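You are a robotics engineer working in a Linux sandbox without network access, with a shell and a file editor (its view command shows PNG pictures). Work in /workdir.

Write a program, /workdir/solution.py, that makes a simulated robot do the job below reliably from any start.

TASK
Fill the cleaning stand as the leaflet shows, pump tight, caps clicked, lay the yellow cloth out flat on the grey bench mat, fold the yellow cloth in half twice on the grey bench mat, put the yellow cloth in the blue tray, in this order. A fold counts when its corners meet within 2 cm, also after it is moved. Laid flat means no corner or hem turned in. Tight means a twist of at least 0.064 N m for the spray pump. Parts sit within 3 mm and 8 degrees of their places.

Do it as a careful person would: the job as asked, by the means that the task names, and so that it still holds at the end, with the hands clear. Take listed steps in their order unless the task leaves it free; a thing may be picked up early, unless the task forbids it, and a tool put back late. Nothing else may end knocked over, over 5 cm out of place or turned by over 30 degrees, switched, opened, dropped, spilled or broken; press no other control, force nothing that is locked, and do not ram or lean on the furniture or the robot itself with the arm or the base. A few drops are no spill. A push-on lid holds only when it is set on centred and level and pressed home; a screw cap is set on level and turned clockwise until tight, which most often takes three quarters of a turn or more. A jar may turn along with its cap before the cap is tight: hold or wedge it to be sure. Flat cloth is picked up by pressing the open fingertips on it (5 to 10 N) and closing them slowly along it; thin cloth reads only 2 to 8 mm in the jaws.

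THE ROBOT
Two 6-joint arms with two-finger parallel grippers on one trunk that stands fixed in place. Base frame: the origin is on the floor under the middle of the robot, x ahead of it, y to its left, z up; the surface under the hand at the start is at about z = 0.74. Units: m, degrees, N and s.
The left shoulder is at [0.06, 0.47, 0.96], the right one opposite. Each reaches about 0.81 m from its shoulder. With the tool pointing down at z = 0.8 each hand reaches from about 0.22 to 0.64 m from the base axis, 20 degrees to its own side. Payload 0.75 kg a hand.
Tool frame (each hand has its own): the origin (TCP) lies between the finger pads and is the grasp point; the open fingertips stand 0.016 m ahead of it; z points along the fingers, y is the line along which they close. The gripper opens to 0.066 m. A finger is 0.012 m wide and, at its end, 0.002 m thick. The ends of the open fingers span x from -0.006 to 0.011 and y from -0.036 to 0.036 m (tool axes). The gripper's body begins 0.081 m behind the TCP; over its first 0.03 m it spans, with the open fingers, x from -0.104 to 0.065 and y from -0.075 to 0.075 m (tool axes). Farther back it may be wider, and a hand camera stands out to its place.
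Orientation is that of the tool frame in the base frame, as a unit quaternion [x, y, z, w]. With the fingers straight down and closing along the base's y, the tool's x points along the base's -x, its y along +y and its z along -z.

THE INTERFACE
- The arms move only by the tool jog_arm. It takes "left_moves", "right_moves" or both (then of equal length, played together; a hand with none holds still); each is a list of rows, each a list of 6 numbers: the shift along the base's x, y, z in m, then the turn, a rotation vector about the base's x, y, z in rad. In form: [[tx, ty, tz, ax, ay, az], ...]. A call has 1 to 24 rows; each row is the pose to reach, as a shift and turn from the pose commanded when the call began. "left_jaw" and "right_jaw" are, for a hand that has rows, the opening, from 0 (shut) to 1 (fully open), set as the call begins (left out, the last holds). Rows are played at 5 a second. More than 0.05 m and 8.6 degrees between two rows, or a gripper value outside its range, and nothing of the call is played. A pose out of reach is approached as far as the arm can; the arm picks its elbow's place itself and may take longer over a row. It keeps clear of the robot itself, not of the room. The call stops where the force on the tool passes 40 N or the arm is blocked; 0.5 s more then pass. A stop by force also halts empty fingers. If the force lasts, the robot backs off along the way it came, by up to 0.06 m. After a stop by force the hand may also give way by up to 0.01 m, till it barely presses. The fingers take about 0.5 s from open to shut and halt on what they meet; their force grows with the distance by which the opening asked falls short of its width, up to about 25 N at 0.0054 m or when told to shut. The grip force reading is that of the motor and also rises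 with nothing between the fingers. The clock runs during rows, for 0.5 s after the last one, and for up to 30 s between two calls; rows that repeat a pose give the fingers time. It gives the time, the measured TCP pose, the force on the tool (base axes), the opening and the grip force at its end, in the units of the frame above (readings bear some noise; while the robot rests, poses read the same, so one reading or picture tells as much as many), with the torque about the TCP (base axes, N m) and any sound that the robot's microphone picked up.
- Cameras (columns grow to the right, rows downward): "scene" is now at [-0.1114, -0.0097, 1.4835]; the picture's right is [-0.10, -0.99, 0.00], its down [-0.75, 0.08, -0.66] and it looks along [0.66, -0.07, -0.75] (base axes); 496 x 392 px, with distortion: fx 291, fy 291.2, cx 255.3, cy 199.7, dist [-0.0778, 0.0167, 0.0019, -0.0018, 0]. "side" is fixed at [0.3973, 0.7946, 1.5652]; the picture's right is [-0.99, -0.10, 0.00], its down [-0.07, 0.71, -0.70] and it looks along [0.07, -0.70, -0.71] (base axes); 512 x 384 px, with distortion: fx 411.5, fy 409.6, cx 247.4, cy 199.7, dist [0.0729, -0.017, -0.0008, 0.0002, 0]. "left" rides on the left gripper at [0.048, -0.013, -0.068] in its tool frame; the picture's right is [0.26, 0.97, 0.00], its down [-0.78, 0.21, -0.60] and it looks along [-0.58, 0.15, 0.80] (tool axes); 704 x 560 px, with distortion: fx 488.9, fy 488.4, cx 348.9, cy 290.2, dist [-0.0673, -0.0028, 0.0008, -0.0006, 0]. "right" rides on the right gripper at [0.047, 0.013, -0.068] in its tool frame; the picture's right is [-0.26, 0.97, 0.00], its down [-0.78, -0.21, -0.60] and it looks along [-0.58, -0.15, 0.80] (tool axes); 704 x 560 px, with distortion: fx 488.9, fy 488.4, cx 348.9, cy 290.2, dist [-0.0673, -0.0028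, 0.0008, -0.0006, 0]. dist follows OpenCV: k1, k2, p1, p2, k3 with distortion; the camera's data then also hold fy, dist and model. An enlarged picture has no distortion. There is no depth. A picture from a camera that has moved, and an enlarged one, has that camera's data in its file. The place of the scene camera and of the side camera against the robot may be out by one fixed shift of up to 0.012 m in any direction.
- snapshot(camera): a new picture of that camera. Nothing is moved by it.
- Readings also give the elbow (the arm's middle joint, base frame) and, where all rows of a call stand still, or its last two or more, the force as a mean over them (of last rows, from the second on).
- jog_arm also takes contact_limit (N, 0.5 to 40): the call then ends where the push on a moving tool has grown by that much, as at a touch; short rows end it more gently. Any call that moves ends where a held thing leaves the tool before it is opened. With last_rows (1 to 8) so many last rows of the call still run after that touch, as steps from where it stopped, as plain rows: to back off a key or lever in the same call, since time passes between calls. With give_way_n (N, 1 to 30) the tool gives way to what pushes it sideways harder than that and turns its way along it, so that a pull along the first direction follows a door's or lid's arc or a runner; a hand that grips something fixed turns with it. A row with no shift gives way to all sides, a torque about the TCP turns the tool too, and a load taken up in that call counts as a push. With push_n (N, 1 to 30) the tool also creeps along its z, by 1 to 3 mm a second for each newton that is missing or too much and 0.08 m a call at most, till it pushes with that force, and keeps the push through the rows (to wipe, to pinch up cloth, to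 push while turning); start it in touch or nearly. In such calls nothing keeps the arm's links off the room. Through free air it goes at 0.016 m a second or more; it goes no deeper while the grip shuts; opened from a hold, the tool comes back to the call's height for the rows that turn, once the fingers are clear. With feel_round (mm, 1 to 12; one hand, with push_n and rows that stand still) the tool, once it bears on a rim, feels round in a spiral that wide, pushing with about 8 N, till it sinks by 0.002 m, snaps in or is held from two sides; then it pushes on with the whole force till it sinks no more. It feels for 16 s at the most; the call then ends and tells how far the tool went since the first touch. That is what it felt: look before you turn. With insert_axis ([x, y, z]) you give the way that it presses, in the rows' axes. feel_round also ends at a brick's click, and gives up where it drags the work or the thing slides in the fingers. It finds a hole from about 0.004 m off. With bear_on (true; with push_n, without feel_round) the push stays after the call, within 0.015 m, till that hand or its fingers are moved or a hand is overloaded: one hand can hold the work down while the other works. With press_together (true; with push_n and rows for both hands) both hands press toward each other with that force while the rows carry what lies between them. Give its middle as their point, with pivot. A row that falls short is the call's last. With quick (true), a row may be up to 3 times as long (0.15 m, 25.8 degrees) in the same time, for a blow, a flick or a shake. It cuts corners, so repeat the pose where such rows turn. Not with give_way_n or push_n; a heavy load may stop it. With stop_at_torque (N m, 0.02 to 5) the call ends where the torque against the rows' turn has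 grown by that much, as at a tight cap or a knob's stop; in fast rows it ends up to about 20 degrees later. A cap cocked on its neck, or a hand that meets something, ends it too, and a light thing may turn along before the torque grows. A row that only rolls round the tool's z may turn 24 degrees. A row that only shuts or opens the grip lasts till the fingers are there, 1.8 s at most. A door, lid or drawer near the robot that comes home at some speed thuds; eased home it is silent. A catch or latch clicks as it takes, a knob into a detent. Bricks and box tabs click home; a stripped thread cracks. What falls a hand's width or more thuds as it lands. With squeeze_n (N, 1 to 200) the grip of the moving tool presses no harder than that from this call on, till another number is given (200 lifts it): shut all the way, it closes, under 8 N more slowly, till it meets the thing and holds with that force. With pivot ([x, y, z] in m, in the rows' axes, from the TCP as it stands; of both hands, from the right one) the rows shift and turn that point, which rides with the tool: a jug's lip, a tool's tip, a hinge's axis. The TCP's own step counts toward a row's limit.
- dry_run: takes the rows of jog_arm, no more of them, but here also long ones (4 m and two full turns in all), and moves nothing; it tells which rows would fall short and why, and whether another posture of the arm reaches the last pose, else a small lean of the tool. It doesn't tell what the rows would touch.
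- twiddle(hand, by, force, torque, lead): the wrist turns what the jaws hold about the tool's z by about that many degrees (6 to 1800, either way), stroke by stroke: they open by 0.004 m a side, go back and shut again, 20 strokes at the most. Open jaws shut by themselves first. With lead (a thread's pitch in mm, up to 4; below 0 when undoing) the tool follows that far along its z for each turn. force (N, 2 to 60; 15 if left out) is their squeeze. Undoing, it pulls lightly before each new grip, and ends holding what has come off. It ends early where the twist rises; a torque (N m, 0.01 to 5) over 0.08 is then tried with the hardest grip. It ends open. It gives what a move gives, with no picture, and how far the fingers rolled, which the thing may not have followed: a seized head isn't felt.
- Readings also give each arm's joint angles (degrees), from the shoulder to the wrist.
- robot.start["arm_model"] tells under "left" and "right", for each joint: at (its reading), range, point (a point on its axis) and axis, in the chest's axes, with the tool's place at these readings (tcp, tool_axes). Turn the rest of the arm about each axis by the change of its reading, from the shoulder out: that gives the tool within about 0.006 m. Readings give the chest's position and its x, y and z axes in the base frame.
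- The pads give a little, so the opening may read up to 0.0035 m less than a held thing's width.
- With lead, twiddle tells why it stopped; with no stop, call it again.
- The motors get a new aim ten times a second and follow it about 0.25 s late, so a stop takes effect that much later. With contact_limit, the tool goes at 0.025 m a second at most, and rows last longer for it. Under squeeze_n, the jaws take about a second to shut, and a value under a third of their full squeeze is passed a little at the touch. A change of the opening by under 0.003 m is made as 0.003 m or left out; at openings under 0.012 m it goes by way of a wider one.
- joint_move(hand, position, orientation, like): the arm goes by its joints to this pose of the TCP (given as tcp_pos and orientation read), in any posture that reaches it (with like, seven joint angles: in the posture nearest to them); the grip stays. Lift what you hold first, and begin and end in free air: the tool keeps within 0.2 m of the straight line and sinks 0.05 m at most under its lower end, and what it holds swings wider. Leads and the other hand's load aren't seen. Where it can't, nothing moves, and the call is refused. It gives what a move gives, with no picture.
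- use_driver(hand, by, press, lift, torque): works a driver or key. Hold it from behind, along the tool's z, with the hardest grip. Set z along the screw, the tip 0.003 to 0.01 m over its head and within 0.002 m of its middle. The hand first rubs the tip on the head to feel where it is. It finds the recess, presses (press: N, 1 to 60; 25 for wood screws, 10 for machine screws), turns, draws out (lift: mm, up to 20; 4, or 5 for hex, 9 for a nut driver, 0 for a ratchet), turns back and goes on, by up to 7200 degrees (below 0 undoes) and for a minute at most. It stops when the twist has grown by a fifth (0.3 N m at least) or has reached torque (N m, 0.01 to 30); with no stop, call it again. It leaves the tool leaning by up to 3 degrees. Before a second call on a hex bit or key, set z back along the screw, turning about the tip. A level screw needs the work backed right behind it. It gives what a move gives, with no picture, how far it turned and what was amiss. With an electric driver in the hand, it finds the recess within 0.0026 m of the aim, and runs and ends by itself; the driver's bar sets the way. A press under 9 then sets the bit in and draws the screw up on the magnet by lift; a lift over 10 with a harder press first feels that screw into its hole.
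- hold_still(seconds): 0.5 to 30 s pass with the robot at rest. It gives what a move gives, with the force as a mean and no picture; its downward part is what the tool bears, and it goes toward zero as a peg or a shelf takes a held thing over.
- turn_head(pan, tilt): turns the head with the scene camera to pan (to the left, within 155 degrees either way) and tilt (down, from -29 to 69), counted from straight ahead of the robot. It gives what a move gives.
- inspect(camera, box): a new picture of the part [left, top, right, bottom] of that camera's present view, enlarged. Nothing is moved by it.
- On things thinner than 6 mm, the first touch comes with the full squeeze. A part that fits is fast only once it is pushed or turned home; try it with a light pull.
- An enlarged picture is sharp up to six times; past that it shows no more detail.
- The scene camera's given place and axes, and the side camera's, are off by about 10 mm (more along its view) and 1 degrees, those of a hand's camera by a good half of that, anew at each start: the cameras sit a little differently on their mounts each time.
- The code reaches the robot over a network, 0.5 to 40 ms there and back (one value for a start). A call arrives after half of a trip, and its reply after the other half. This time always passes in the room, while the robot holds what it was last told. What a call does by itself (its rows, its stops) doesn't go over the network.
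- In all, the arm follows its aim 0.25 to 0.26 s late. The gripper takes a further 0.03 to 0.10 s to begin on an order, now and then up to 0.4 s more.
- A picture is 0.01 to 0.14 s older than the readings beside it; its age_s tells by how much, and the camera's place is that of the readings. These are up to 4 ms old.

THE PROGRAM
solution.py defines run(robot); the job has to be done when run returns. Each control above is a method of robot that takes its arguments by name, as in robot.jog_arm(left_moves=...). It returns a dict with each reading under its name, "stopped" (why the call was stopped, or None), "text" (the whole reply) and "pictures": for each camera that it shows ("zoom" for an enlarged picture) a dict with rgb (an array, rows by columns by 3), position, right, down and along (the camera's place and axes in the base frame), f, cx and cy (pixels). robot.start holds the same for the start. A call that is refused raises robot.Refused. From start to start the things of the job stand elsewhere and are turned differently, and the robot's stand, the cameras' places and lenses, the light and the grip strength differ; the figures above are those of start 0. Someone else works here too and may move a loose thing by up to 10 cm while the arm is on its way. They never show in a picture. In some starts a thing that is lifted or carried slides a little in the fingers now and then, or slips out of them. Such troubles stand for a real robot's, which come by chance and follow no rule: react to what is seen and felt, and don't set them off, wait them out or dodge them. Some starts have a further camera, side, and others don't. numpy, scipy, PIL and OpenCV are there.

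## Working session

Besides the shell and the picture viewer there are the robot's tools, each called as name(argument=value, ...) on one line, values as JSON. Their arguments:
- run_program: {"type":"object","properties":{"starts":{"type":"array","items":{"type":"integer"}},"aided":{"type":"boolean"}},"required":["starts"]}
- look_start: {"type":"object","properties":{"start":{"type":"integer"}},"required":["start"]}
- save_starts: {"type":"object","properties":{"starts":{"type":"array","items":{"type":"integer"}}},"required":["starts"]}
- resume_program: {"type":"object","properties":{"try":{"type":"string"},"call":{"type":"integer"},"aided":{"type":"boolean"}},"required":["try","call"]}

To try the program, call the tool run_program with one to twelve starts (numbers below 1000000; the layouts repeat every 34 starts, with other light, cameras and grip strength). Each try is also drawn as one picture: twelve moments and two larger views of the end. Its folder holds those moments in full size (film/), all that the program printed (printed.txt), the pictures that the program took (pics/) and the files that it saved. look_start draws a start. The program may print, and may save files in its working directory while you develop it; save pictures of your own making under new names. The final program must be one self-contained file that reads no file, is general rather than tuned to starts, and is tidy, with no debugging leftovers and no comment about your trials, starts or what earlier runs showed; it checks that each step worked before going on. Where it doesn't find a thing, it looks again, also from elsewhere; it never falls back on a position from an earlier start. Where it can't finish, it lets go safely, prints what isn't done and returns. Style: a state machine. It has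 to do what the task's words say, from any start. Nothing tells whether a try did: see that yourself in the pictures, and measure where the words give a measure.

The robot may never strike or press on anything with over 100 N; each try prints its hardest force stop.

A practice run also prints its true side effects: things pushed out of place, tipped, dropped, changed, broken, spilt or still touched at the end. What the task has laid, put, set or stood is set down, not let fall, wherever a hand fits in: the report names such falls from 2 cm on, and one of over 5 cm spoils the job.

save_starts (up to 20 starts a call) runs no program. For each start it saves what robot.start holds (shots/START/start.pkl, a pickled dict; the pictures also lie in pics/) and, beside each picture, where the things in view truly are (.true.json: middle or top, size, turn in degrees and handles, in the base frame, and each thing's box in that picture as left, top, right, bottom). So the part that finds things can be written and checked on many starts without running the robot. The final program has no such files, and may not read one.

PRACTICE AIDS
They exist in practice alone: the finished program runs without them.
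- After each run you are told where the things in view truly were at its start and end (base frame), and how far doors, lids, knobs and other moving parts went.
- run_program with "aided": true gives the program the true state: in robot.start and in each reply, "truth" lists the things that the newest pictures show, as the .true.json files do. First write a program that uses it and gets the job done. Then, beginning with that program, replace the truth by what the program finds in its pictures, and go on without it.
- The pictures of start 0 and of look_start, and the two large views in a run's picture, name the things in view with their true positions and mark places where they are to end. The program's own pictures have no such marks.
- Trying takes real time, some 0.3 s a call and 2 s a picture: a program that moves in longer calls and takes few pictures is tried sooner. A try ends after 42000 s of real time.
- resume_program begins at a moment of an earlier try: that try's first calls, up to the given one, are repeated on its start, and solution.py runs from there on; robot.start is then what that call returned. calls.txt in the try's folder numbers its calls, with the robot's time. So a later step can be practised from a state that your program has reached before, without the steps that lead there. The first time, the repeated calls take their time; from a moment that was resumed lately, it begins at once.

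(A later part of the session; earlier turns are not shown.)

View /workdir/out/m.png

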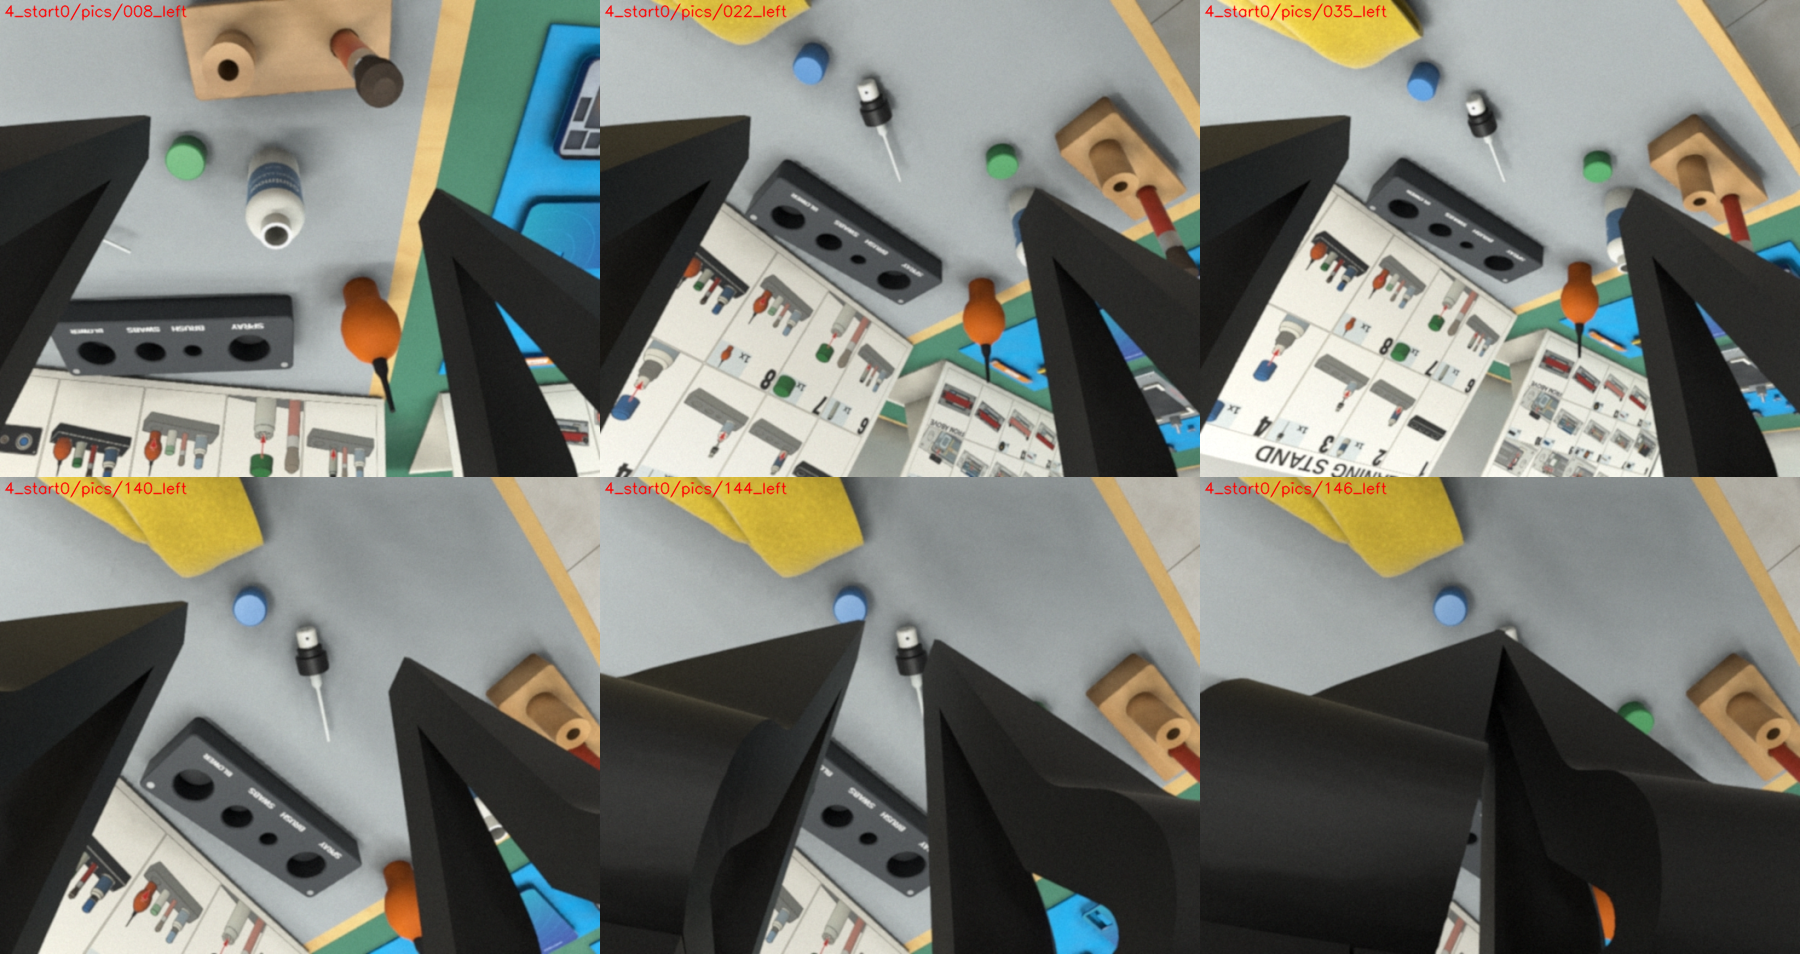

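```bash
cd /workdir; cat > dev/sfm.py <<'E'
import sys,glob,pickle,json,cv2,numpy as np
sys.path.insert(0,'/workdir/dev')
from kin import *
import scipy.sparse as sp
from scipy.sparse.linalg import spsolve
np.set_printoptions(precision=2,suppress=True,linewidth=200)
def load(run,h):
    L=pickle.load(open(run+'/log.pkl','rb'))
    es=[e for n,e in L[1:] if e['pics']]
    fs=sorted(f for f in glob.glob(run+'/pics/*.png') if '/000_' not in f)
    out=[]
    for e,f in zip(es,fs):
        if h in e['pics']: out.append((e,cv2.imread(f),e['pics'][h]))
    return L,out
def K(c): return np.array([[c['f'],0,c['cx']],[0,c.get('fy',c['f']),c['cy']],[0,0,1]])
def camR(c):
    u,s,v=np.linalg.svd(np.c_[c['right'],c['down'],c['along']]); return u@v
def skew(v):
    v=np.atleast_2d(v); S=np.zeros((len(v),3,3)); S[:,0,1]=-v[:,2];S[:,0,2]=v[:,1];S[:,1,0]=v[:,2];S[:,1,2]=-v[:,0];S[:,2,0]=-v[:,1];S[:,2,1]=v[:,0]; return S
def sfm(V):
    sift=cv2.SIFT_create(1500,contrastThreshold=0.02)
    st=np.std([cv2.GaussianBlur(v[1],(0,0),2).mean(2) for v in V],0); mask=(cv2.erode((st>15).astype(np.uint8),np.ones((15,15))))*255
    F=[]
    for e,im,c in V:
        k,d=sift.detectAndCompute(im,mask); uv=np.array([x.pt for x in k])-0.25
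        F.append((cv2.undistortPointsIter(uv[:,None],K(c),np.array(c['dist']),None,None,(3,30,1e-8))[:,0],d))
    P=np.array([v[2]['position'] for v in V]); R=np.array([camR(v[2]) for v in V])
    par={}
    def find(a):
        while par.setdefault(a,a)!=a: a=par[a]
        return a
    bf=cv2.BFMatcher()
    for i in range(len(V)):
        for j in range(i):
            m=[a for a,b in bf.knnMatch(F[i][1],F[j][1],k=2) if a.distance<0.65*b.distance]
            if len(m)<20: continue
            a=np.array([x.queryIdx for x in m]); b=np.array([x.trainIdx for x in m])
            E,inl=cv2.findEssentialMat(F[i][0][a],F[j][0][b],np.eye(3),cv2.RANSAC,0.999,0.7/490)
            for x,y,o in zip(a,b,inl[:,0]):
                if o: par[find((i,x))]=find((j,y))
    tr={}
    for a in par: tr.setdefault(find(a),[]).append(a)
    X=[];O=[]
    for t in tr.values():
        if len(t)<4 or len({a for a,b in t})<len(t): continue
        A=np.zeros((3,3));bb=np.zeros(3)
        for i,k in t:
            d=R[i]@np.r_[F[i][0][k],1]; d/=np.linalg.norm(d); M=np.eye(3)-np.outer(d,d); A+=M; bb+=M@P[i]
        if np.linalg.eigvalsh(A)[0]/len(t)<0.003: continue
        x=np.linalg.solve(A,bb)
        if not 0.6<x[2]<1.2: continue
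        O+=[(i,len(X),*F[i][0][k]) for i,k in t]; X.append(x)
    X=np.array(X);O=np.array(O); ci=O[:,0].astype(int); pi=O[:,1].astype(int); uv=O[:,2:]
    n=len(V);P0=P.copy();R0=R.copy()
    for it in range(40):
        d=X[pi]-P[ci]; Y=np.einsum('nji,nj->ni',R[ci],d); r=(Y[:,:2]/Y[:,2:]-uv)*490
        Jp=np.zeros((len(Y),2,3));Jp[:,0,0]=Jp[:,1,1]=1/Y[:,2];Jp[:,:,2]=-Y[:,:2]/Y[:,2:]**2;Jp*=490
        JX=Jp@R[ci].transpose(0,2,1); Jw=JX@skew(d)
        s=max(0.4,8*0.75**it); w=1/np.sqrt(1+(r**2).sum(1)/s**2)
        J=np.concatenate([-JX,Jw,JX],2)*w[:,None,None]
        cols=np.concatenate([ci[:,None]*6+np.arange(6),6*n+pi[:,None]*3+np.arange(3)],1)
        Js=sp.csr_matrix((J.ravel(),(np.repeat(np.arange(2*len(Y)),9),np.repeat(cols,2,0).ravel())))
        pw=np.r_[np.tile([1e3]*3+[1e1]*3,n),np.full(3*len(X),1.0)]
        pr=np.r_[np.c_[P-P0,Rot.from_matrix(R@R0.transpose(0,2,1)).as_rotvec()].ravel(),np.zeros(3*len(X))]
        dx=-spsolve((Js.T@Js+sp.diags(pw)).tocsc(),Js.T@(r*w[:,None]).ravel()+pw*pr)
        c=dx[:6*n].reshape(n,6);P=P+c[:,:3];R=Rot.from_rotvec(c[:,3:]).as_matrix()@R;X=X+dx[6*n:].reshape(-1,3)
    e=np.linalg.norm(r,axis=1); print('points',len(X),'obs',len(e),'median',np.median(e),'per cam',np.bincount(ci[e<1]))
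    good=np.array([np.median(e[pi==k])<0.6 for k in range(len(X))])
    return P,R,X[good]
if __name__=='__main__':
    L,V=load(sys.argv[1],sys.argv[2]); V=[v for v in V if v[0][sys.argv[2]+'_grip_width']>0.06]
    P,R,X=sfm(V); pickle.dump((P,R,X,[v[0] for v in V]),open(sys.argv[1]+'/sfm_'+sys.argv[2]+'.pkl','wb'))
E
time python3 dev/sfm.py runs/004_start0 left
cat > dev/fit1.py <<'E'
from sfm import *
from scipy.optimize import least_squares
run,h=sys.argv[1:3]
P,R,X,E=pickle.load(open(run+'/sfm_'+h+'.pkl','rb'))
Q=[];CP=[];CR=[];QC=[]
for e in E:
    c=e['pics'][h]; Rt=Rot.from_quat(e[h+'_orientation']).as_matrix(); p=np.array(e[h+'_tcp_pos'])
    CP.append(Rt.T@(c['position']-p)); CR.append(Rt.T@camR(c))
cp=np.mean(CP,0); cr=Rot.from_matrix(CR).mean().as_matrix(); print(cp*1e3,np.std(CP,0)*1e3,cr)
for e in E:
    c=e['pics'][h]; Rt=camR(c)@cr.T; Q.append(ik(h,np.array(e[h+'_tcp_pos']),Rt)); QC.append(ik(h,*e['cmd'][h]))
Q=np.array(Q);QC=np.array(QC)
def res(x,ex):
    G=Rot.from_rotvec(x[0:3]).as_matrix(); out=[]
    for q,qc,p,r in zip(Q,QC,P,R):
        qq=q+x[7:13]; y=np.zeros(20); y[ex]=x[19:]
        pf,Rf=fk(h,q); rad=np.hypot(*(pf-SH[h])[:2])
        qq[1]+=y[0]*(rad-0.4); qq[2]+=y[1]*(rad-L1*np.sin(q[1])-0.3)
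        qq+=y[2:8]*(q-qc)
        qq[4]+=y[8]*np.hypot(*Rf[:2,2])*np.sign(Rf[:2,2]@(pf-SH[h])[:2])
        qq+=y[9:15]*(q-Q.mean(0))
        pt,Rt=fk(h,qq)
        pc=pt+Rt@(cp+x[13:16]); Rc=Rt@Rot.from_rotvec(x[16:19]).as_matrix()@cr
        out.append(np.r_[((1+x[6])*G@(p-[.4,.2,.9])+[.4,.2,.9]+x[3:6]-pc)*1e3,np.degrees(Rot.from_matrix(G@r@Rc.T).as_rotvec())*5])
    return np.r_[np.ravel(out),x[7:13]*5,x[13:16]*50,x[16:19]*20,x[19:]*0.5]
for ex in ([],[0,1],[0,1,8],[2,3,4,5,6,7],list(range(9,15)),list(range(15))):
    s=least_squares(res,np.zeros(19+len(ex)),args=(ex,)); x=s.x; r=s.fun[:6*len(Q)].reshape(-1,6)/[1,1,1,5,5,5]
    print(ex,'rms',r.std(0),'\n G',np.degrees(x[:3]),x[3:7]*1e3,'dq',np.degrees(x[7:13]),'cam',x[13:16]*1e3,np.degrees(x[16:19]),'ex',x[19:]*100)
    if not ex: print(np.c_[r,np.degrees(Q),np.degrees(Q-QC)][-14:])
E
cd dev; python3 fit1.py ../runs/004_start0 left
```

```text
points 938 obs 7740 median 0.23161145544647782 per cam [143  48 146 219 291 271 262 123 212 304 136 245 318 303 270 341 385  72 210 338 329 129 255 199 176 189 211 130 158 312 128 108]
[ 47.47 -11.76 -68.8 ] [0.4  0.21 0.18] [[ 0.26 -0.78 -0.58]
 [ 0.97  0.21  0.15]
 [-0.   -0.6   0.8 ]]
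[] rms [0.26 0.43 0.19 0.04 0.07 0.09] 
 G [ 1.46 -3.37 -0.46] [18.78 10.06  4.97  7.91] dq [ 0.    0.13 -0.38  4.82 -1.09 -0.3 ] cam [-1.3   2.25 -1.77] [ 0.42 -0.37 -0.05] ex []
[[  0.03   0.53   0.17   0.02   0.07  -0.08 -42.28  36.65  63.64  -4.19  82.99 -47.63   0.15  -1.47   2.18   0.18  -1.31   0.25]
 [  0.04   0.08  -0.25  -0.     0.02  -0.   -54.25  30.23  72.91   9.98  75.22 -73.47   0.     1.61  -0.23  -0.21   0.07   0.39]
 [ -0.25  -0.44  -0.32  -0.04  -0.05   0.01 -44.66  21.51  81.91  11.38  70.26 -56.09  -0.69   1.74  -0.61   0.12   0.42  -0.48]
 [ -0.12   0.23  -0.13   0.04  -0.15  -0.07 -38.78  21.1   91.64  -4.95  71.65 -49.59  -0.54   1.16  -0.56   0.33  -0.38  -0.56]
 [  0.08   0.02   0.32  -0.07   0.06   0.01 -57.79  28.8   78.34  10.15  72.15 -88.88  -0.2   -0.86   0.96   0.29  -0.37  -0.12]
 [ -0.01  -0.41  -0.12   0.1   -0.1    0.11 -50.18  17.55  92.62   1.26  70.22 -61.25  -0.38   1.09  -0.32   0.37   0.1   -0.51]
 [  0.14  -0.12  -0.27   0.02  -0.02   0.02 -27.74  14.28  92.45  -0.8   74.32  -3.35   0.36   0.93   0.43  -0.85   0.37   0.4 ]
 [  0.    -0.18   0.22   0.02   0.08  -0.04 -49.19  31.12  75.2   -3.43  74.92 -61.5   -0.04  -1.34   1.74   0.24  -1.03   0.2 ]
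 [  0.19  -0.29   0.2    0.03   0.     0.01 -47.    32.12  70.6   -4.65  79.81 -57.06  -0.34  -1.37   1.8    0.32  -1.06  -0.34]
 [ -0.4    0.18   0.19   0.04  -0.04  -0.17 -39.56  49.04  41.54 -11.59  93.18 -72.27  -0.24  -0.94   1.62   0.62  -0.85   0.24]
 [  0.62  -0.43  -0.28   0.     0.01   0.18 -46.52  34.83  69.19  -5.08  80.45 -57.01   0.14   1.34   0.4   -0.1   -0.42  -0.29]
 [ -0.2   -0.19  -0.14   0.03  -0.06  -0.08 -60.57  32.23  70.56  14.91  79.16 -93.22  -0.13   0.86   1.24   0.43  -0.59  -0.14]
 [  0.26  -0.12   0.18   0.07  -0.04  -0.08 -39.86  48.48  42.55 -11.22  92.55 -73.1   -0.54  -1.5    2.63   0.99  -1.48  -0.6 ]
 [ -0.17  -0.33  -0.14   0.03  -0.02  -0.08 -39.56  49.96  41.45 -11.64  93.04 -72.8   -0.24  -0.01   1.53   0.58  -0.99  -0.29]]
[0, 1] rms [0.26 0.43 0.19 0.04 0.07 0.09] 
 G [ 1.43 -3.41 -0.45] [18.96  9.65  4.98  8.11] dq [ 0.    0.16 -0.42  4.8  -1.11 -0.31] cam [-1.22  2.08 -1.75] [ 0.41 -0.41 -0.05] ex [-0.46 -0.25]
[0, 1, 8] rms [0.27 0.43 0.19 0.04 0.07 0.08] 
 G [ 1.39 -3.42 -0.48] [19.06  9.65  5.08  7.04] dq [ 0.    0.14 -0.4   4.77 -1.11 -0.27] cam [-1.51  2.2  -1.58] [ 0.42 -0.42 -0.05] ex [-0.64  0.95 -0.31]
[2, 3, 4, 5, 6, 7] rms [0.25 0.32 0.17 0.04 0.06 0.07] 
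 G [ 1.54 -3.23 -0.48] [18.66  9.96  4.09  7.73] dq [-0.    0.17 -0.36  4.81 -1.19 -0.29] cam [-1.43  2.12 -1.54] [ 0.28 -0.22 -0.05] ex [14.6   2.39  3.99 18.43  2.44 19.28]
[9, 10, 11, 12, 13, 14] rms [0.27 0.41 0.19 0.04 0.06 0.08] 
 G [ 1.58 -3.26 -0.5 ] [18.55 10.09  4.58  2.9 ] dq [ 0.    0.3  -0.35  4.89 -1.16 -0.29] cam [-1.44  2.32 -2.19] [ 0.44 -0.3  -0.05] ex [-0.58 -0.56 -0.48 -0.37 -0.01 -0.31]
[0, 1, 2, 3, 4, 5, 6, 7, 8, 9, 10, 11, 12, 13, 14] rms [0.26 0.31 0.18 0.04 0.06 0.06] 
 G [ 1.52 -3.29 -0.52] [18.54 10.05  5.9   2.17] dq [ 0.    0.15 -0.34  4.83 -1.21 -0.25] cam [-1.76  2.48 -2.52] [ 0.31 -0.26 -0.05] ex [ 0.21 -0.37 13.    2.58  4.53 15.34  4.05 21.64 -0.43 -0.65 -0.58 -0.46 -0.01 -0.39 -0.31]
real	0m17.903s
user	0m21.576s
sys	0m0.948s
```

```bash
cd /workdir
cat >> dev/kin.py <<'E'
def jac(h,q):
    R0=rz(q[0]);R1=R0@ry(q[1]);p1=SH[h]+R1@[0,0,L1];R2=R1@ry(q[2]);p2=p1+R2@[0,0,L2];R3=R2@rz(q[3]);R4=R3@ry(q[4]);p=p2+R4@[0,0,L3]
    ax=np.array([[0,0,1],R0[:,1],R0[:,1],R2[:,2],R3[:,1],R4[:,2]]); pt=np.array([SH[h],SH[h],p1,p2,p2,p2])
    return np.r_[np.cross(ax,p-pt).T,ax.T]
E
python3 - <<'E'
import sys; sys.path.insert(0,'dev')
from kin import *
import pickle
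from scipy.optimize import least_squares
np.set_printoptions(precision=2,suppress=True,linewidth=200)
L=pickle.load(open('runs/004_start0/log.pkl','rb'))
h='left'
E=[e for n,e in L[1:] if n=='jog_arm' and e['n']>=7]
Q=np.array([ik(h,np.array(e[h+'_tcp_pos']),Rot.from_quat(e[h+'_orientation']).as_matrix()) for e in E])
T=np.array([jac(h,q).T@np.r_[e[h+'_contact_force'],e[h+'_wrist_torque']] for e,q in zip(E,Q)])
def D(x): return np.array([ik(h,e['cmd'][h][0]+x[:3]*1e-3,e['cmd'][h][1]@Rot.from_rotvec(x[3:6]*1e-2).as_matrix()) for e in E])-Q
def res(x): return ((T-(-D(x)*x[6:12])-x[12:18])/[1,1,1,.2,.2,.1]).ravel()
s=least_squares(res,np.r_[np.zeros(6),np.ones(6)*50,np.zeros(6)]); print(s.x, (s.fun.reshape(-1,6)*[1,1,1,.2,.2,.1]).std(0), T.std(0))
d=np.degrees(-D(s.x))
for i in list(range(1,14))+list(range(31,50)): print(np.degrees(Q[i]-Q[i-1]),d[i],T[i])
E
```

```text
[  -4.41  -15.66   13.73    2.42   -0.07   15.95   19.92  -30.38  104.95    7.13 -289.39    0.68   -0.52    0.25   -8.32   -0.08  -11.35    0.09] [0.62 1.41 3.19 0.18 1.8  0.03] [0.63 1.5  3.75 0.18 2.58 0.03]
[ -4.61   5.53 -10.1   -1.86  13.92  -0.06] [ 2.23 -0.51  3.13  1.37 -2.77 -7.42] [0.01 0.65 3.93 0.26 2.03 0.  ]
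[ -5.29   8.7  -12.21   0.26  -6.42 -26.63] [ 1.52 -0.78  3.57  0.84 -2.   -7.54] [-0.21  0.8   4.22 -0.02  2.8   0.  ]
[-13.     5.06  -9.03  -1.28   3.45 -18.03] [ 1.45 -0.99  3.71  1.33 -1.86 -7.57] [-0.25  1.26  4.53  0.22  2.64  0.05]
[ -2.48  -1.01   5.22  23.74  -8.18 -27.4 ] [ 1.56  1.17  3.45  0.48 -2.02 -8.61] [-0.85  0.07 -4.11  0.23 -2.86  0.02]
[  9.84 -14.42  23.26  -8.68 -23.09  52.17] [ 1.51  1.19  2.79  1.13 -2.36 -8.84] [-0.53 -0.04 -4.06  0.16 -2.35  0.04]
[-11.88  13.69 -28.76  -3.51  29.28 -50.13] [ 1.37 -1.4   4.71  0.85 -2.41 -7.97] [ 0.28  1.64  4.8  -0.13  2.68 -0.01]
[ 11.39  17.65 -27.19 -18.53  14.32   9.14] [ 1.01 -1.95  5.85  1.35 -2.62 -7.41] [-1.11  1.76  5.1   0.11  3.89 -0.02]
[ 13.22 -40.61  60.65   9.8  -36.29  76.17] [ 2.11  1.32  2.09  0.08 -1.83 -7.2 ] [-0.26  0.12 -3.69 -0.06 -2.21  0.06]
[-15.51   3.14  -7.53   8.92   5.04 -36.73] [ 2.33 -1.44  4.16  0.35 -2.77 -7.29] [ 0.32  1.28  4.37 -0.19  2.08 -0.03]
[ 14.75  12.57  -8.5  -10.19  15.55  16.45] [ 1.56 -0.57  3.09  1.19 -2.48 -7.81] [-0.55  0.87  3.92 -0.06  1.97  0.  ]
[ -8.18 -24.6   19.67   3.13  -3.3  -14.37] [ 2.8   0.62  2.57  0.54 -1.91 -6.62] [ 0.16 -0.07 -3.66  0.05 -2.35  0.01]
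[-25.07  31.01 -35.2   14.43   5.18 -61.62] [ 1.33 -1.97  5.6   0.26 -2.65 -8.48] [ 0.59  1.44  4.3  -0.41  2.34  0.02]
[ 1.1  -6.56 13.1   5.39 -6.75  4.29] [ 0.97  1.01  3.63  0.89 -1.86 -9.64] [-1.11  0.06 -3.95  0.06 -2.64 -0.08]
[ 0.24  0.53 -0.93 -0.41  0.43  0.12] [ 1.02 -2.01  6.17  1.25 -2.82 -7.49] [-0.99  2.26  5.53  0.21  4.01 -0.  ]
[ 0.02  0.33 -0.6  -0.    0.27 -0.04] [ 0.97 -1.93  6.01  1.25 -2.75 -7.55] [-0.83  2.2   5.45  0.25  4.05 -0.03]
[ 0.06  0.34 -0.63  0.    0.29  0.01] [ 0.97 -1.83  5.83  1.25 -2.67 -7.57] [-1.14  2.29  5.54  0.16  4.08 -0.03]
[ 0.12  0.3  -0.46  0.01  0.18  0.09] [ 1.02 -1.79  5.83  1.26 -2.71 -7.51] [-0.99  2.    5.29  0.2   4.02 -0.05]
[ 0.08  0.13 -0.28  0.    0.17  0.05] [ 1.03 -1.92  6.01  1.26 -2.75 -7.48] [-1.62  1.67  5.12 -0.08  4.05 -0.03]
[ 0.04  0.18 -0.34  0.    0.16  0.01] [ 1.   -2.    6.14  1.27 -2.81 -7.49] [-0.98  1.97  5.22  0.19  4.02 -0.04]
[ 0.15  0.64 -1.01 -0.03  0.57  0.16] [ 1.01 -1.88  6.08  1.24 -2.69 -7.37] [-1.1   2.12  5.35  0.09  4.11 -0.03]
[ 0.02  0.   -0.03  0.    0.03  0.01] [ 1.16 -1.35  5.1   1.24 -2.22 -7.32] [-0.39  0.26  1.79  0.12  1.65  0.  ]
[ 0.   -0.    0.04  0.   -0.04  0.01] [ 1.23 -1.1   4.67  1.24 -2.04 -7.3 ] [ 0.35 -2.06 -2.25 -0.02 -1.01 -0.03]
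[ 0.06  0.    0.5  -0.05 -0.17  0.01] [ 1.35 -0.84  4.71  1.18 -1.99 -7.26] [ 0.97 -1.8  -2.85  0.14 -1.69 -0.08]
[-0.05 -0.05  0.76  0.04 -0.46 -0.04] [ 1.37 -0.64  5.01  1.22 -2.24 -7.28] [ 0.91 -1.75 -3.3   0.07 -2.14 -0.  ]
[-0.03  0.07 -0.1   0.06  0.11 -0.04] [ 1.41 -0.32  4.47  1.28 -1.92 -7.3 ] [ 0.64 -1.03 -1.73  0.13 -1.06  0.05]
[-0.11 -0.02  0.53 -0.   -0.11 -0.04] [ 1.37 -0.09  4.56  1.28 -1.82 -7.32] [ 0.99 -1.66 -3.85  0.06 -2.75 -0.03]
[-0.02 -0.14  0.74 -0.09 -0.53  0.1 ] [ 1.42  0.01  4.86  1.19 -2.15 -7.2 ] [ 0.83 -1.79 -4.24 -0.02 -3.01  0.03]
[-0.08  0.09  0.06  0.03  0.1   0.03] [ 1.41  0.34  4.49  1.21 -1.85 -7.14] [ 0.87 -1.8  -4.9  -0.06 -3.71  0.02]
[-0.2  -0.02  0.35  0.11 -0.18 -0.15] [ 1.28  0.56  4.42  1.32 -1.83 -7.26] [ 1.18 -1.08 -4.03  0.19 -3.2   0.01]
[-0.02 -0.11  1.04 -0.1  -0.45 -0.02] [ 1.41  0.92  4.62  1.22 -1.89 -7.22] [ 1.03 -1.04 -5.55 -0.05 -4.71  0.04]
[-0.03 -0.06 -0.71  0.03  0.2   0.02] [ 1.1  -0.08  5.6   1.26 -2.48 -7.31] [-0.79  2.52  2.76  0.06  1.11  0.  ]
[ 0.17 -0.04 -0.03 -0.05  0.01  0.16] [ 1.19  0.08  5.19  1.21 -2.33 -7.27] [-0.2   1.39  0.46  0.08 -0.47 -0.03]
```

```bash
cd /workdir; cat > dev/fit2.py <<'E'
from sfm import *
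from scipy.optimize import least_squares
run,h=sys.argv[1:3]
P,R,X,E=pickle.load(open(run+'/sfm_'+h+'.pkl','rb'))
a=np.linspace(0,2*np.pi,60,endpoint=False)
def cyl(c,r,z0,z1): return np.r_[np.c_[c[0]+r*np.cos(a),c[1]+r*np.sin(a),np.full(60,z0)],np.c_[c[0]+r*np.cos(a),c[1]+r*np.sin(a),np.full(60,z1)]]
obs=[]
for i,e in enumerate(E):
    for t in e['truth']:
        if 'box' not in t: continue
        if t['name'] in('green cap','blue cap','swab tube'): M=cyl(t['centre'],t['size'][0]/2-0.0003,*t['foot_top_z'])
        elif t['name']=='spray bottle': M=np.r_[cyl(t['centre'],0.017,0.741,0.803),cyl(t['centre'],0.0085,0.81,0.822)]
        else: continue
        obs.append((i,M,np.array(t['box'])))
def tf(x,p,r): G=Rot.from_rotvec(x[:3]).as_matrix(); return (1+x[6])*G@(p-[.4,.2,.9])+[.4,.2,.9]+x[3:6],G@r
def res(x):
    o=[]
    for i,M,b in obs:
        p,r=tf(x,P[i],R[i]); c=E[i]['pics'][h]
        uv=cv2.projectPoints((M-p)@r,np.zeros(3),np.zeros(3),K(c),np.array(c['dist']))[0][:,0]
        o.append(np.r_[uv.min(0),uv.max(0)]-b+x[7:11])
    return np.ravel(o)
x=np.zeros(11)
for f in (20,5,1): s=least_squares(res,x,loss='cauchy',f_scale=f,x_scale='jac'); x=s.x
print('G',np.degrees(x[:3]),x[3:7]*1e3,x[7:],np.median(abs(s.fun)))
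T=[tf(x,p,r) for p,r in zip(P,R)]
Xw=np.array([tf(x,p,np.eye(3))[0] for p in X])
pickle.dump((np.array([t[0] for t in T]),np.array([t[1] for t in T]),Xw,E),open(run+'/true_'+h+'.pkl','wb'))
for (p,r),e in list(zip(T,E))[:16]:
    c=e['pics'][h]; D=r@camR(c).T; tcp=np.array(e[h+'_tcp_pos']); tt=p+D@(tcp-c['position'])
    print((tt-tcp)*1e3,np.degrees(Rot.from_matrix(D).as_rotvec()),e[h+'_joint angles'])
print(np.histogram(Xw[:,2],np.arange(0.73,0.78,0.002)))
E
cd dev; python3 fit2.py ../runs/004_start0 left
```

```text
G [0. 0. 0.] [0. 0. 0. 0.] [0. 0. 0. 0.] nan
[-3.45  3.31 -3.47] [ 1.51  0.19 -1.16] [23.7, 2.4, 0.0, 111.9, 1.6, 69.6, 11.8]
[ 0.06  3.49 -4.55] [ 1.44 -0.29 -0.69] [28.3, 7.8, 0.0, 101.8, 3.5, 83.5, 11.9]
[-1.08  3.53 -4.33] [ 1.27 -0.72 -0.59] [33.6, 16.6, 0.0, 89.5, 3.2, 77.2, 38.6]
[3.27 1.81 0.42] [ 0.5  -1.37 -0.13] [46.6, 21.6, 0.0, 80.6, 4.5, 80.5, 56.6]
[-0.3  -2.64  4.01] [ 0.19 -1.43 -1.14] [49.1, 20.6, 0.0, 85.8, -19.3, 72.3, 84.1]
[-2.48 -3.45  1.14] [ 0.35 -0.61 -1.61] [39.2, 6.2, 0.0, 108.9, -10.4, 49.3, 31.7]
[3.04 0.01 3.86] [ 0.24 -1.69 -0.28] [51.1, 19.9, 0.0, 80.2, -7.1, 78.6, 82.0]
[ 0.23  4.7  -5.88] [ 1.35 -1.26  0.94] [39.7, 37.6, 0.0, 53.1, 11.5, 92.9, 73.0]
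[-1.81  0.39 -2.54] [ 1.37  0.08 -0.87] [26.5, -3.0, 0.0, 113.7, 1.7, 56.6, -3.3]
[2.56 0.37 2.4 ] [ 0.36 -0.95 -1.05] [42.0, 0.1, 0.0, 106.1, -7.2, 61.7, 33.4]
[-1.83  3.27 -5.25] [ 1.51 -0.16 -0.82] [27.2, 12.6, 0.0, 97.7, 3.0, 77.2, 16.9]
[3.68 2.09 1.32] [ 1.1  -0.58 -0.54] [35.4, -11.9, 0.0, 117.3, -0.2, 74.0, 31.4]
[ 3.66 -3.29  8.95] [-0.59 -1.92 -0.59] [60.5, 19.1, 0.0, 82.0, -14.7, 79.1, 93.0]
[ 2.56 -6.06  9.33] [-0.67 -1.69 -1.11] [59.4, 12.6, 0.0, 95.2, -19.9, 72.3, 88.6]
[ 5.02 -1.76  5.03] [ 0.18 -1.43 -0.42] [48.9, -1.0, 0.0, 105.5, -4.4, 72.0, 48.4]
[ 4.14 -4.07  7.8 ] [-0.18 -1.28 -0.85] [51.3, -13.8, 0.0, 119.5, -13.6, 66.2, 58.1]
(array([10,  1,  3,  5,  6, 10,  5,  9,  6, 11, 18, 30, 31,  9,  9,  6, 11, 11, 11,  7,  9,  9, 10, 10, 19]), array([0.73, 0.73, 0.73, 0.74, 0.74, 0.74, 0.74, 0.74, 0.75, 0.75, 0.75, 0.75, 0.75, 0.76, 0.76, 0.76, 0.76, 0.76, 0.77, 0.77, 0.77, 0.77, 0.77, 0.78, 0.78, 0.78]))
numpy/_core/fromnumeric.py:3860: RuntimeWarning: Mean of empty slice.
  return _methods._mean(a, axis=axis, dtype=dtype,
numpy/_core/_methods.py:144: RuntimeWarning: invalid value encountered in scalar divide
  ret = ret.dtype.type(ret / rcount)
```

```bash
cd /workdir; python3 - <<'E'
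import pickle
L=pickle.load(open('runs/004_start0/log.pkl','rb'))
print(L[8][0],str(L[8][1]['truth'])[:900]); print([t['name'] for t in L[8][1]['truth']])
for n,e in L[1:]:
    for t in e['truth']:
        if t['name']=='leaflet': z=t
print(z)
E
```

```text
snapshot [{'name': 'spray bottle', 'centre': [0.444, 0.331, 0.781], 'size': [0.034, 0.034, 0.082], 'yaw': 1.0, 'tilt': 0, 'foot_top_z': [0.74, 0.822]}, {'name': 'swab tube', 'centre': [0.392, 0.038, 0.778], 'size': [0.024, 0.024, 0.076], 'yaw': 1.0, 'tilt': 0, 'foot_top_z': [0.74, 0.815]}, {'name': 'dust blower', 'centre': [0.558, 0.403, 0.799], 'size': [0.045, 0.045, 0.118], 'yaw': -60.0, 'tilt': 0, 'foot_top_z': [0.74, 0.858]}, {'name': 'dust brush', 'centre': [0.359, 0.371, 0.799], 'size': [0.017, 0.016, 0.11], 'yaw': -86.0, 'tilt': 0, 'foot_top_z': [0.744, 0.854]}, {'name': 'spray pump', 'centre': [0.477, 0.188, 0.753], 'size': [0.022, 0.022, 0.088], 'yaw': -121.0, 'tilt': 94, 'foot_top_z': [0.739, 0.767]}, {'name': 'blue cap', 'centre': [0.47, 0.114, 0.751], 'size': [0.022, 0.022, 0.022], 'yaw': -141.0, 'tilt': 0, 'foot_top_z': [0.74, 0.761]}, {'name': 'green cap', 'centre': [0.431, 0.275, 0
['spray bottle', 'swab tube', 'dust blower', 'dust brush', 'spray pump', 'blue cap', 'green cap', 'yellow cloth', 'grey bench mat', 'care tray', 'drilled block', 'phone frame', 'glass back', 'large parts board', 'blue tray', 'leaflet']
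{'name': 'leaflet', 'centre': [0.767, 0.221, 0.873], 'size': [0.42, 0.193, 0.265], 'yaw': -102.0, 'tilt': 0, 'foot_top_z': [0.74, 1.005]}
```

```bash
cd /workdir; python3 - <<'E'
s=open('dev/fit2.py').read()
a=s.index('obs=[]'); b=s.index('def tf')
s=s[:a]+'''obs=[]
L,V=load(run,h); V=[v for v in V if v[0][h+'_grip_width']>0.06]
def prj(M,p,r,c): return cv2.projectPoints((M-p)@r,np.zeros(3),np.zeros(3),K(c),np.array(c['dist']))[0][:,0]
for i,e in enumerate(E):
    im=cv2.GaussianBlur(V[i][1],(0,0),0.8).astype(float)+1; B,G_,R_=im.transpose(2,0,1)
    for t in e['truth']:
        if t['name']=='green cap': m=(G_/R_>1.3)&(G_/B>1.15)
        elif t['name']=='blue cap': m=(B/R_>1.45)&(B/G_>1.17)
        elif t['name']=='dust blower': m=(R_/B>1.8)&(R_/G_>1.5)
        else: continue
        M=cyl(t['centre'],t['size'][0]/2-0.0003,*t['foot_top_z'])
        if t['name']=='dust blower': M=cyl(t['centre'],0.0225,0.775,0.795)
        uv=prj(M,P[i],R[i],e['pics'][h]); n,lab,st,cen=cv2.connectedComponentsWithStats(m.astype(np.uint8))
        A=cv2.contourArea(cv2.convexHull(uv.astype(np.float32)))
        for k in range(1,n):
            if np.linalg.norm(cen[k]-uv.mean(0))<60 and 0.8<st[k,4]/A<1.25 and t['name']!='dust blower': obs.append((i,M,cen[k]))
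print(len(obs))
'''+s[b:]
s=s.replace("o.append(np.r_[uv.min(0),uv.max(0)]-b+x[7:11])","mm=cv2.moments(cv2.convexHull(uv.astype(np.float32))); o.append(np.array([mm['m10'],mm['m01']])/mm['m00']-b)")
s=s.replace("x=np.zeros(11)","x=np.r_[np.radians([1.46,-3.37,-0.46]),0.0188,0.010,0.005,0.008]")
s=s.replace("return np.ravel(o)","return np.r_[np.ravel(o),(x[:2]-np.radians([1.46,-3.37]))*300]")
s=s.replace("least_squares(res,x,","least_squares(res,x,diff_step=1e-2,")
open('dev/fit2.py','w').write(s)
E
cd dev; python3 fit2.py ../runs/004_start0 left
```

```text
43
G [ 1.59 -3.34 -1.79] [ 7.21 -1.54  3.02  6.5 ] [] 0.13618547006482373
[5.55 2.99 1.63] [ 3.14 -3.16 -2.91] [23.7, 2.4, 0.0, 111.9, 1.6, 69.6, 11.8]
[ 7.06  2.74 -0.68] [ 3.04 -3.64 -2.45] [28.3, 7.8, 0.0, 101.8, 3.5, 83.5, 11.9]
[4.25 0.8  0.41] [ 2.86 -4.08 -2.36] [33.6, 16.6, 0.0, 89.5, 3.2, 77.2, 38.6]
[ 4.75 -0.47 -0.02] [ 2.07 -4.72 -1.93] [46.6, 21.6, 0.0, 80.6, 4.5, 80.5, 56.6]
[ 2.51 -6.21  6.86] [ 1.8  -4.77 -2.95] [49.1, 20.6, 0.0, 85.8, -19.3, 72.3, 84.1]
[ 2.94 -5.72  5.24] [ 1.98 -3.94 -3.4 ] [39.2, 6.2, 0.0, 108.9, -10.4, 49.3, 31.7]
[ 3.2  -3.2   3.75] [ 1.81 -5.03 -2.09] [51.1, 19.9, 0.0, 80.2, -7.1, 78.6, 82.0]
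[ 1.38 -0.14 -2.69] [ 2.89 -4.64 -0.84] [39.7, 37.6, 0.0, 53.1, 11.5, 92.9, 73.0]
[ 4.53 -1.6   3.2 ] [ 2.99 -3.27 -2.62] [26.5, -3.0, 0.0, 113.7, 1.7, 56.6, -3.3]
[ 4.99 -2.24  4.97] [ 1.97 -4.29 -2.84] [42.0, 0.1, 0.0, 106.1, -7.2, 61.7, 33.4]
[5.92 1.62 0.45] [ 3.12 -3.52 -2.57] [27.2, 12.6, 0.0, 97.7, 3.0, 77.2, 16.9]
[8.15 1.99 2.29] [ 2.7  -3.93 -2.31] [35.4, -11.9, 0.0, 117.3, -0.2, 74.0, 31.4]
[ 2.35 -5.51  5.56] [ 0.99 -5.25 -2.43] [60.5, 19.1, 0.0, 82.0, -14.7, 79.1, 93.0]
[ 3.21 -7.72  7.11] [ 0.92 -5.01 -2.95] [59.4, 12.6, 0.0, 95.2, -19.9, 72.3, 88.6]
[ 6.3  -2.93  3.91] [ 1.76 -4.77 -2.23] [48.9, -1.0, 0.0, 105.5, -4.4, 72.0, 48.4]
[ 6.24 -4.44  6.62] [ 1.41 -4.61 -2.67] [51.3, -13.8, 0.0, 119.5, -13.6, 66.2, 58.1]
(array([ 0,  0,  0,  3,  3,  0,  2,  3,  3,  6,  9,  9, 11,  9,  6,  5,  7, 23, 31,  8,  8,  5,  4,  7,  6]), array([0.73, 0.73, 0.73, 0.74, 0.74, 0.74, 0.74, 0.74, 0.75, 0.75, 0.75, 0.75, 0.75, 0.76, 0.76, 0.76, 0.76, 0.76, 0.77, 0.77, 0.77, 0.77, 0.77, 0.78, 0.78, 0.78]))
```

```bash
cd /workdir/dev; python3 - <<'E'
from sfm import *
L,V=load('../runs/004_start0','left'); h='left'
for e,im,c in V[:10]+V[-6:]:
    Rt=Rot.from_quat(e[h+'_orientation']).as_matrix(); p=np.array(e[h+'_tcp_pos'])
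    print(camR(c).T@(p-c['position'])*1e3, Rot.from_matrix(Rt.T@camR(c)).as_rotvec(degrees=True), e[h+'_grip_width'], e[h+'_joint angles'],c['age_s'])
for s in range(0,36,3):
    e=pickle.load(open(f'../shots/{s}/start.pkl','rb')); o=[]
    for h in SH:
        c=e['pictures'][h]; Rt=Rot.from_quat(e[h+'_orientation']).as_matrix(); p=np.array(e[h+'_tcp_pos'])
        o+=[Rt.T@(c['position']-p)*1e3, Rot.from_matrix(Rt.T@camR(c)).as_rotvec(degrees=True),c['f'],c['rgb'].shape[:2]]
    c=e['pictures']['scene']; print(s,*o,c['position'],c['f'],c['rgb'].shape[:2],e['head pan, tilt'],e['chest position'],e['arm_model']['left']['point'][1],'side' in e['pictures'])
E
```

```text
[-0.67 -1.42 84.46] [-31.13 -23.97  72.46] 0.066 [23.7, 2.4, 0.0, 111.9, 1.6, 69.6, 11.8] 0.029
[-1.   -1.15 84.93] [-31.1  -23.99  72.4 ] 0.066 [28.3, 7.8, 0.0, 101.8, 3.5, 83.5, 11.9] 0.043
[-1.25 -1.96 84.44] [-31.23 -23.9   72.47] 0.066 [33.6, 16.6, 0.0, 89.5, 3.2, 77.2, 38.6] 0.044
[-0.97 -1.51 84.41] [-31.18 -23.95  72.46] 0.066 [46.6, 21.6, 0.0, 80.6, 4.5, 80.5, 56.6] 0.047
[-0.65 -2.3  83.85] [-31.17 -24.05  72.37] 0.066 [49.1, 20.6, 0.0, 85.8, -19.3, 72.3, 84.1] 0.025
[-0.9  -1.92 84.61] [-31.07 -23.98  72.46] 0.066 [39.2, 6.2, 0.0, 108.9, -10.4, 49.3, 31.7] 0.025
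[-0.78 -2.13 84.32] [-31.25 -23.96  72.41] 0.066 [51.1, 19.9, 0.0, 80.2, -7.1, 78.6, 82.0] 0.034
[-0.56 -1.81 84.32] [-31.17 -23.89  72.33] 0.066 [39.7, 37.6, 0.0, 53.1, 11.5, 92.9, 73.0] 0.036
[-0.8  -1.45 84.62] [-31.17 -24.01  72.39] 0.066 [26.5, -3.0, 0.0, 113.7, 1.7, 56.6, -3.3] 0.044
[-0.66 -1.82 84.52] [-31.14 -23.88  72.42] 0.066 [42.0, 0.1, 0.0, 106.1, -7.2, 61.7, 33.4] 0.047
[-0.63 -2.04 84.16] [-31.12 -23.86  72.38] 0.066 [39.8, 37.3, 0.0, 53.8, 11.2, 92.5, 73.0] 0.032
[-0.91 -1.9  84.29] [-31.16 -23.95  72.41] 0.0502 [39.6, 38.8, 0.0, 52.7, 11.7, 93.0, 72.7] 0.028
[-0.85 -1.96 84.27] [-31.17 -23.94  72.41] 0.033 [39.6, 38.8, 0.0, 52.8, 11.7, 93.0, 72.7] 0.029
[-0.8  -1.97 84.27] [-31.15 -23.97  72.4 ] 0.0158 [39.6, 38.8, 0.0, 52.7, 11.7, 93.0, 72.7] 0.041
[-0.85 -1.9  84.29] [-31.14 -23.98  72.41] 0.0 [39.6, 38.7, 0.0, 52.7, 11.7, 93.0, 72.7] 0.052
[-0.84 -1.95 84.38] [-31.13 -23.99  72.41] 0.0657 [39.6, 38.7, 0.0, 52.7, 11.7, 93.0, 72.7] 0.053
0 [ 47.71 -11.75 -68.71] [-31.17 -23.98  72.45] 488.9 (560, 704) [ 47.21  13.18 -68.48] [-25.55 -33.31 100.76] 488.9 (560, 704) [-0.11 -0.01  1.48] 291.0 (392, 496) [-5.8, 48.7] [-0.0, -0.0001, 0.9599] [0.06, 0.47, 0.0] True
3 [ 47.72 -13.21 -68.26] [-31.07 -23.93  72.4 ] 488.9 (560, 704) [ 47.52  12.45 -67.92] [-25.56 -33.37 100.81] 488.9 (560, 704) [-0.12  0.    1.47] 252.5 (392, 496) [1.0, 55.2] [-0.0002, 0.0001, 0.9601] [0.06, 0.47, 0.0] True
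6 [ 47.62 -13.2  -68.86] [-31.13 -23.97  72.42] 488.9 (560, 704) [ 47.61  11.95 -68.31] [-25.63 -33.51 100.74] 488.9 (560, 704) [-0.12 -0.01  1.47] 262.5 (392, 496) [-5.3, 55.3] [0.0002, -0.0001, 0.9601] [0.06, 0.47, 0.0] True
9 [ 47.37 -13.11 -68.55] [-31.05 -24.05  72.41] 488.9 (560, 704) [ 47.59  12.21 -68.44] [-25.61 -33.43 100.79] 488.9 (560, 704) [-0.12  0.    1.48] 241.2 (392, 496) [2.5, 52.5] [-0.0, 0.0001, 0.9603] [0.06, 0.47, 0.0] True
12 [ 47.79 -13.56 -68.75] [-31.22 -23.92  72.46] 488.9 (560, 704) [ 47.82  11.98 -68.07] [-25.72 -33.29 100.86] 488.9 (560, 704) [-0.12  0.01  1.47] 259.5 (392, 496) [9.7, 55.4] [-0.0001, 0.0001, 0.9598] [0.06, 0.47, 0.0] True
15 [ 48.22 -12.55 -68.52] [-31.14 -23.99  72.45] 488.9 (560, 704) [ 48.19  12.68 -68.09] [-25.7  -33.43 100.86] 488.9 (560, 704) [-0.11 -0.01  1.49] 276.8 (392, 496) [-6.2, 47.0] [-0.0001, -0.0001, 0.9601] [0.06, 0.47, 0.0] True
18 [ 48.09 -12.17 -69.06] [-31.1  -23.93  72.41] 488.9 (560, 704) [ 47.78  13.38 -68.3 ] [-25.63 -33.43 100.81] 488.9 (560, 704) [-0.13 -0.02  1.47] 253.6 (392, 496) [-11.7, 59.5] [-0.0001, 0.0, 0.96] [0.06, 0.47, 0.0] True
21 [ 46.66 -12.68 -68.81] [-31.15 -23.83  72.54] 488.9 (560, 704) [ 47.15  12.28 -68.38] [-25.66 -33.29 100.9 ] 488.9 (560, 704) [-0.12  0.01  1.48] 234.4 (392, 496) [8.7, 53.6] [-0.0001, -0.0001, 0.96] [0.06, 0.47, 0.0] True
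24 [ 47.31 -11.81 -69.04] [-31.21 -23.92  72.49] 488.9 (560, 704) [ 47.31  13.22 -68.25] [-25.77 -33.44 100.78] 488.9 (560, 704) [-0.12  0.    1.47] 253.7 (392, 496) [0.0, 58.8] [-0.0001, 0.0, 0.96] [0.06, 0.47, 0.0] True
27 [ 47.32 -13.37 -68.39] [-31.16 -24.04  72.46] 488.9 (560, 704) [ 47.22  12.31 -68.25] [-25.59 -33.43 100.89] 488.9 (560, 704) [-0.12  0.01  1.47] 225.2 (392, 496) [7.3, 57.3] [0.0001, -0.0001, 0.96] [0.06, 0.47, 0.0] True
30 [ 47.89 -12.11 -68.34] [-31.03 -23.82  72.38] 488.9 (560, 704) [ 47.82  13.05 -68.23] [-25.52 -33.32 100.7 ] 488.9 (560, 704) [-0.11 -0.    1.49] 228.1 (392, 496) [-1.9, 47.5] [0.0, -0.0001, 0.96] [0.06, 0.47, 0.0] True
33 [ 47.81 -12.05 -68.61] [-31.19 -23.96  72.42] 488.9 (560, 704) [ 47.68  13.01 -67.95] [-25.68 -33.39 100.76] 488.9 (560, 704) [-0.11  0.    1.48] 239.8 (392, 496) [1.0, 51.6] [-0.0, 0.0001, 0.9601] [0.06, 0.47, 0.0] True
```

```bash
cd /workdir
python3 - <<'E'
s=open('/workdir/dev/lib0.py').read()
s=s.replace("e['pics']={c:{a:b for a,b in p.items() if a!='rgb'} for c,p in r['pictures'].items()}","e['pics']=r['pictures']")
s=s.replace("s.log.append(('start',{k:v for k,v in robot.start.items() if k!='pictures'}))","s.log.append(('start',dict(robot.start)))")
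s+='''
    def jm(s,h,p,R):
        s.cmd[h]=(np.array(p,float),R)
        return s.call('joint_move',hand=h,position=list(map(float,p)),orientation=list(Rot.from_matrix(R).as_quat()))
    def go2(s,T,step=0.045,astep=8,**k):
        D={h:np.r_[np.array(p)-s.cmd[h][0],Rot.from_matrix(R@s.cmd[h][1].T).as_rotvec()] for h,(p,R) in T.items()}
        n=max(1,max(int(np.ceil(max(np.linalg.norm(d[:3])/step,np.degrees(np.linalg.norm(d[3:]))/astep))) for d in D.values()))
        s.cmd.update({h:(np.array(p,float),R) for h,(p,R) in T.items()})
        r=s.call('jog_arm',**{h+'_moves':[list(d*i/n) for i in range(1,n+1)] for h,d in D.items()},**k)
        if r['stopped']: print('STOPPED',r['stopped'])
        return r
    def zoom(s,cam,c,P,half):
        d=np.array(P)-c['position']; u=c['f']*(d@c['right'])/(d@c['along'])+c['cx']; v=c['f']*(d@c['down'])/(d@c['along'])+c['cy']; w=half*c['f']/(d@c['along'])
        H,W=c['rgb'].shape[:2]
        return s.call('inspect',camera=cam,box=[int(max(0,u-w)),int(max(0,v-w*.79)),int(min(W,u+w)),int(min(H,v+w*.79))])
'''
open('/workdir/dev/lib0.py','w').write(s)
E
cat > solution.py <<'E'
import sys,os; sys.path.insert(0,'/workdir/dev')
from lib0 import *
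from kin import fk,ik
def run(robot):
    t0=time.time(); print(time.ctime())
    b=B(robot); T={t['name']:t for t in robot.start['truth']}
    b.jm('right',[0.25,-0.45,1.05],ori(0)); b.jm('left',[0.22,0.55,1.05],ori(0)); b.rep('left'); b.rep('right')
    b.call('turn_head',pan=5,tilt=50)
    c=b.call('snapshot',camera='scene')['pictures']['scene']; T.update({t['name']:t for t in b.r['truth']})
    tx,ty=T['blue tray']['centre'][:2]; y0=ty+0.56
    b.zoom('scene',c,[tx,y0-0.03,0.77],0.3); b.zoom('scene',c,[tx+0.22,y0,0.85],0.25); b.zoom('scene',c,[tx,ty+0.15,0.75],0.3)
    rng=np.random.default_rng(2)
    cam={'left':np.array([-0.58,0.15,0.8]),'right':np.array([-0.58,-0.15,0.8])}
    last={h:b.cmd[h][1] for h in SH}
    for i in range(18):
        G={}
        for h,sg in (('left',1),('right',-1)):
            for k in range(5000):
                p=np.array([rng.uniform(0.24,0.48),sg*rng.uniform(0.13,0.45),rng.uniform(0.99,1.08)])
                R=ori(azim(h,p)+rng.uniform(-50,50),rng.uniform(-20,60),rng.uniform(-110,110))
                q=np.degrees(ik(h,p,R)); d=np.array([tx+0.2,y0,0.8])-p
                if 35<q[2]<125 and 25<q[4]<100 and abs(q[3])<60 and abs(q[5])<140 and (R@cam[h])@d/np.linalg.norm(d)>0.96 and Rot.from_matrix(R@last[h].T).magnitude()<1.6 and np.linalg.norm(d)<0.62: break
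            else: p,R=b.cmd[h]
            G[h]=(p,R); last[h]=R
        b.go2(G); b.call('snapshot',camera='left'); b.call('snapshot',camera='right')
    b.save(); print(time.ctime(),time.time()-t0)
E
```

```text
(no output)
```

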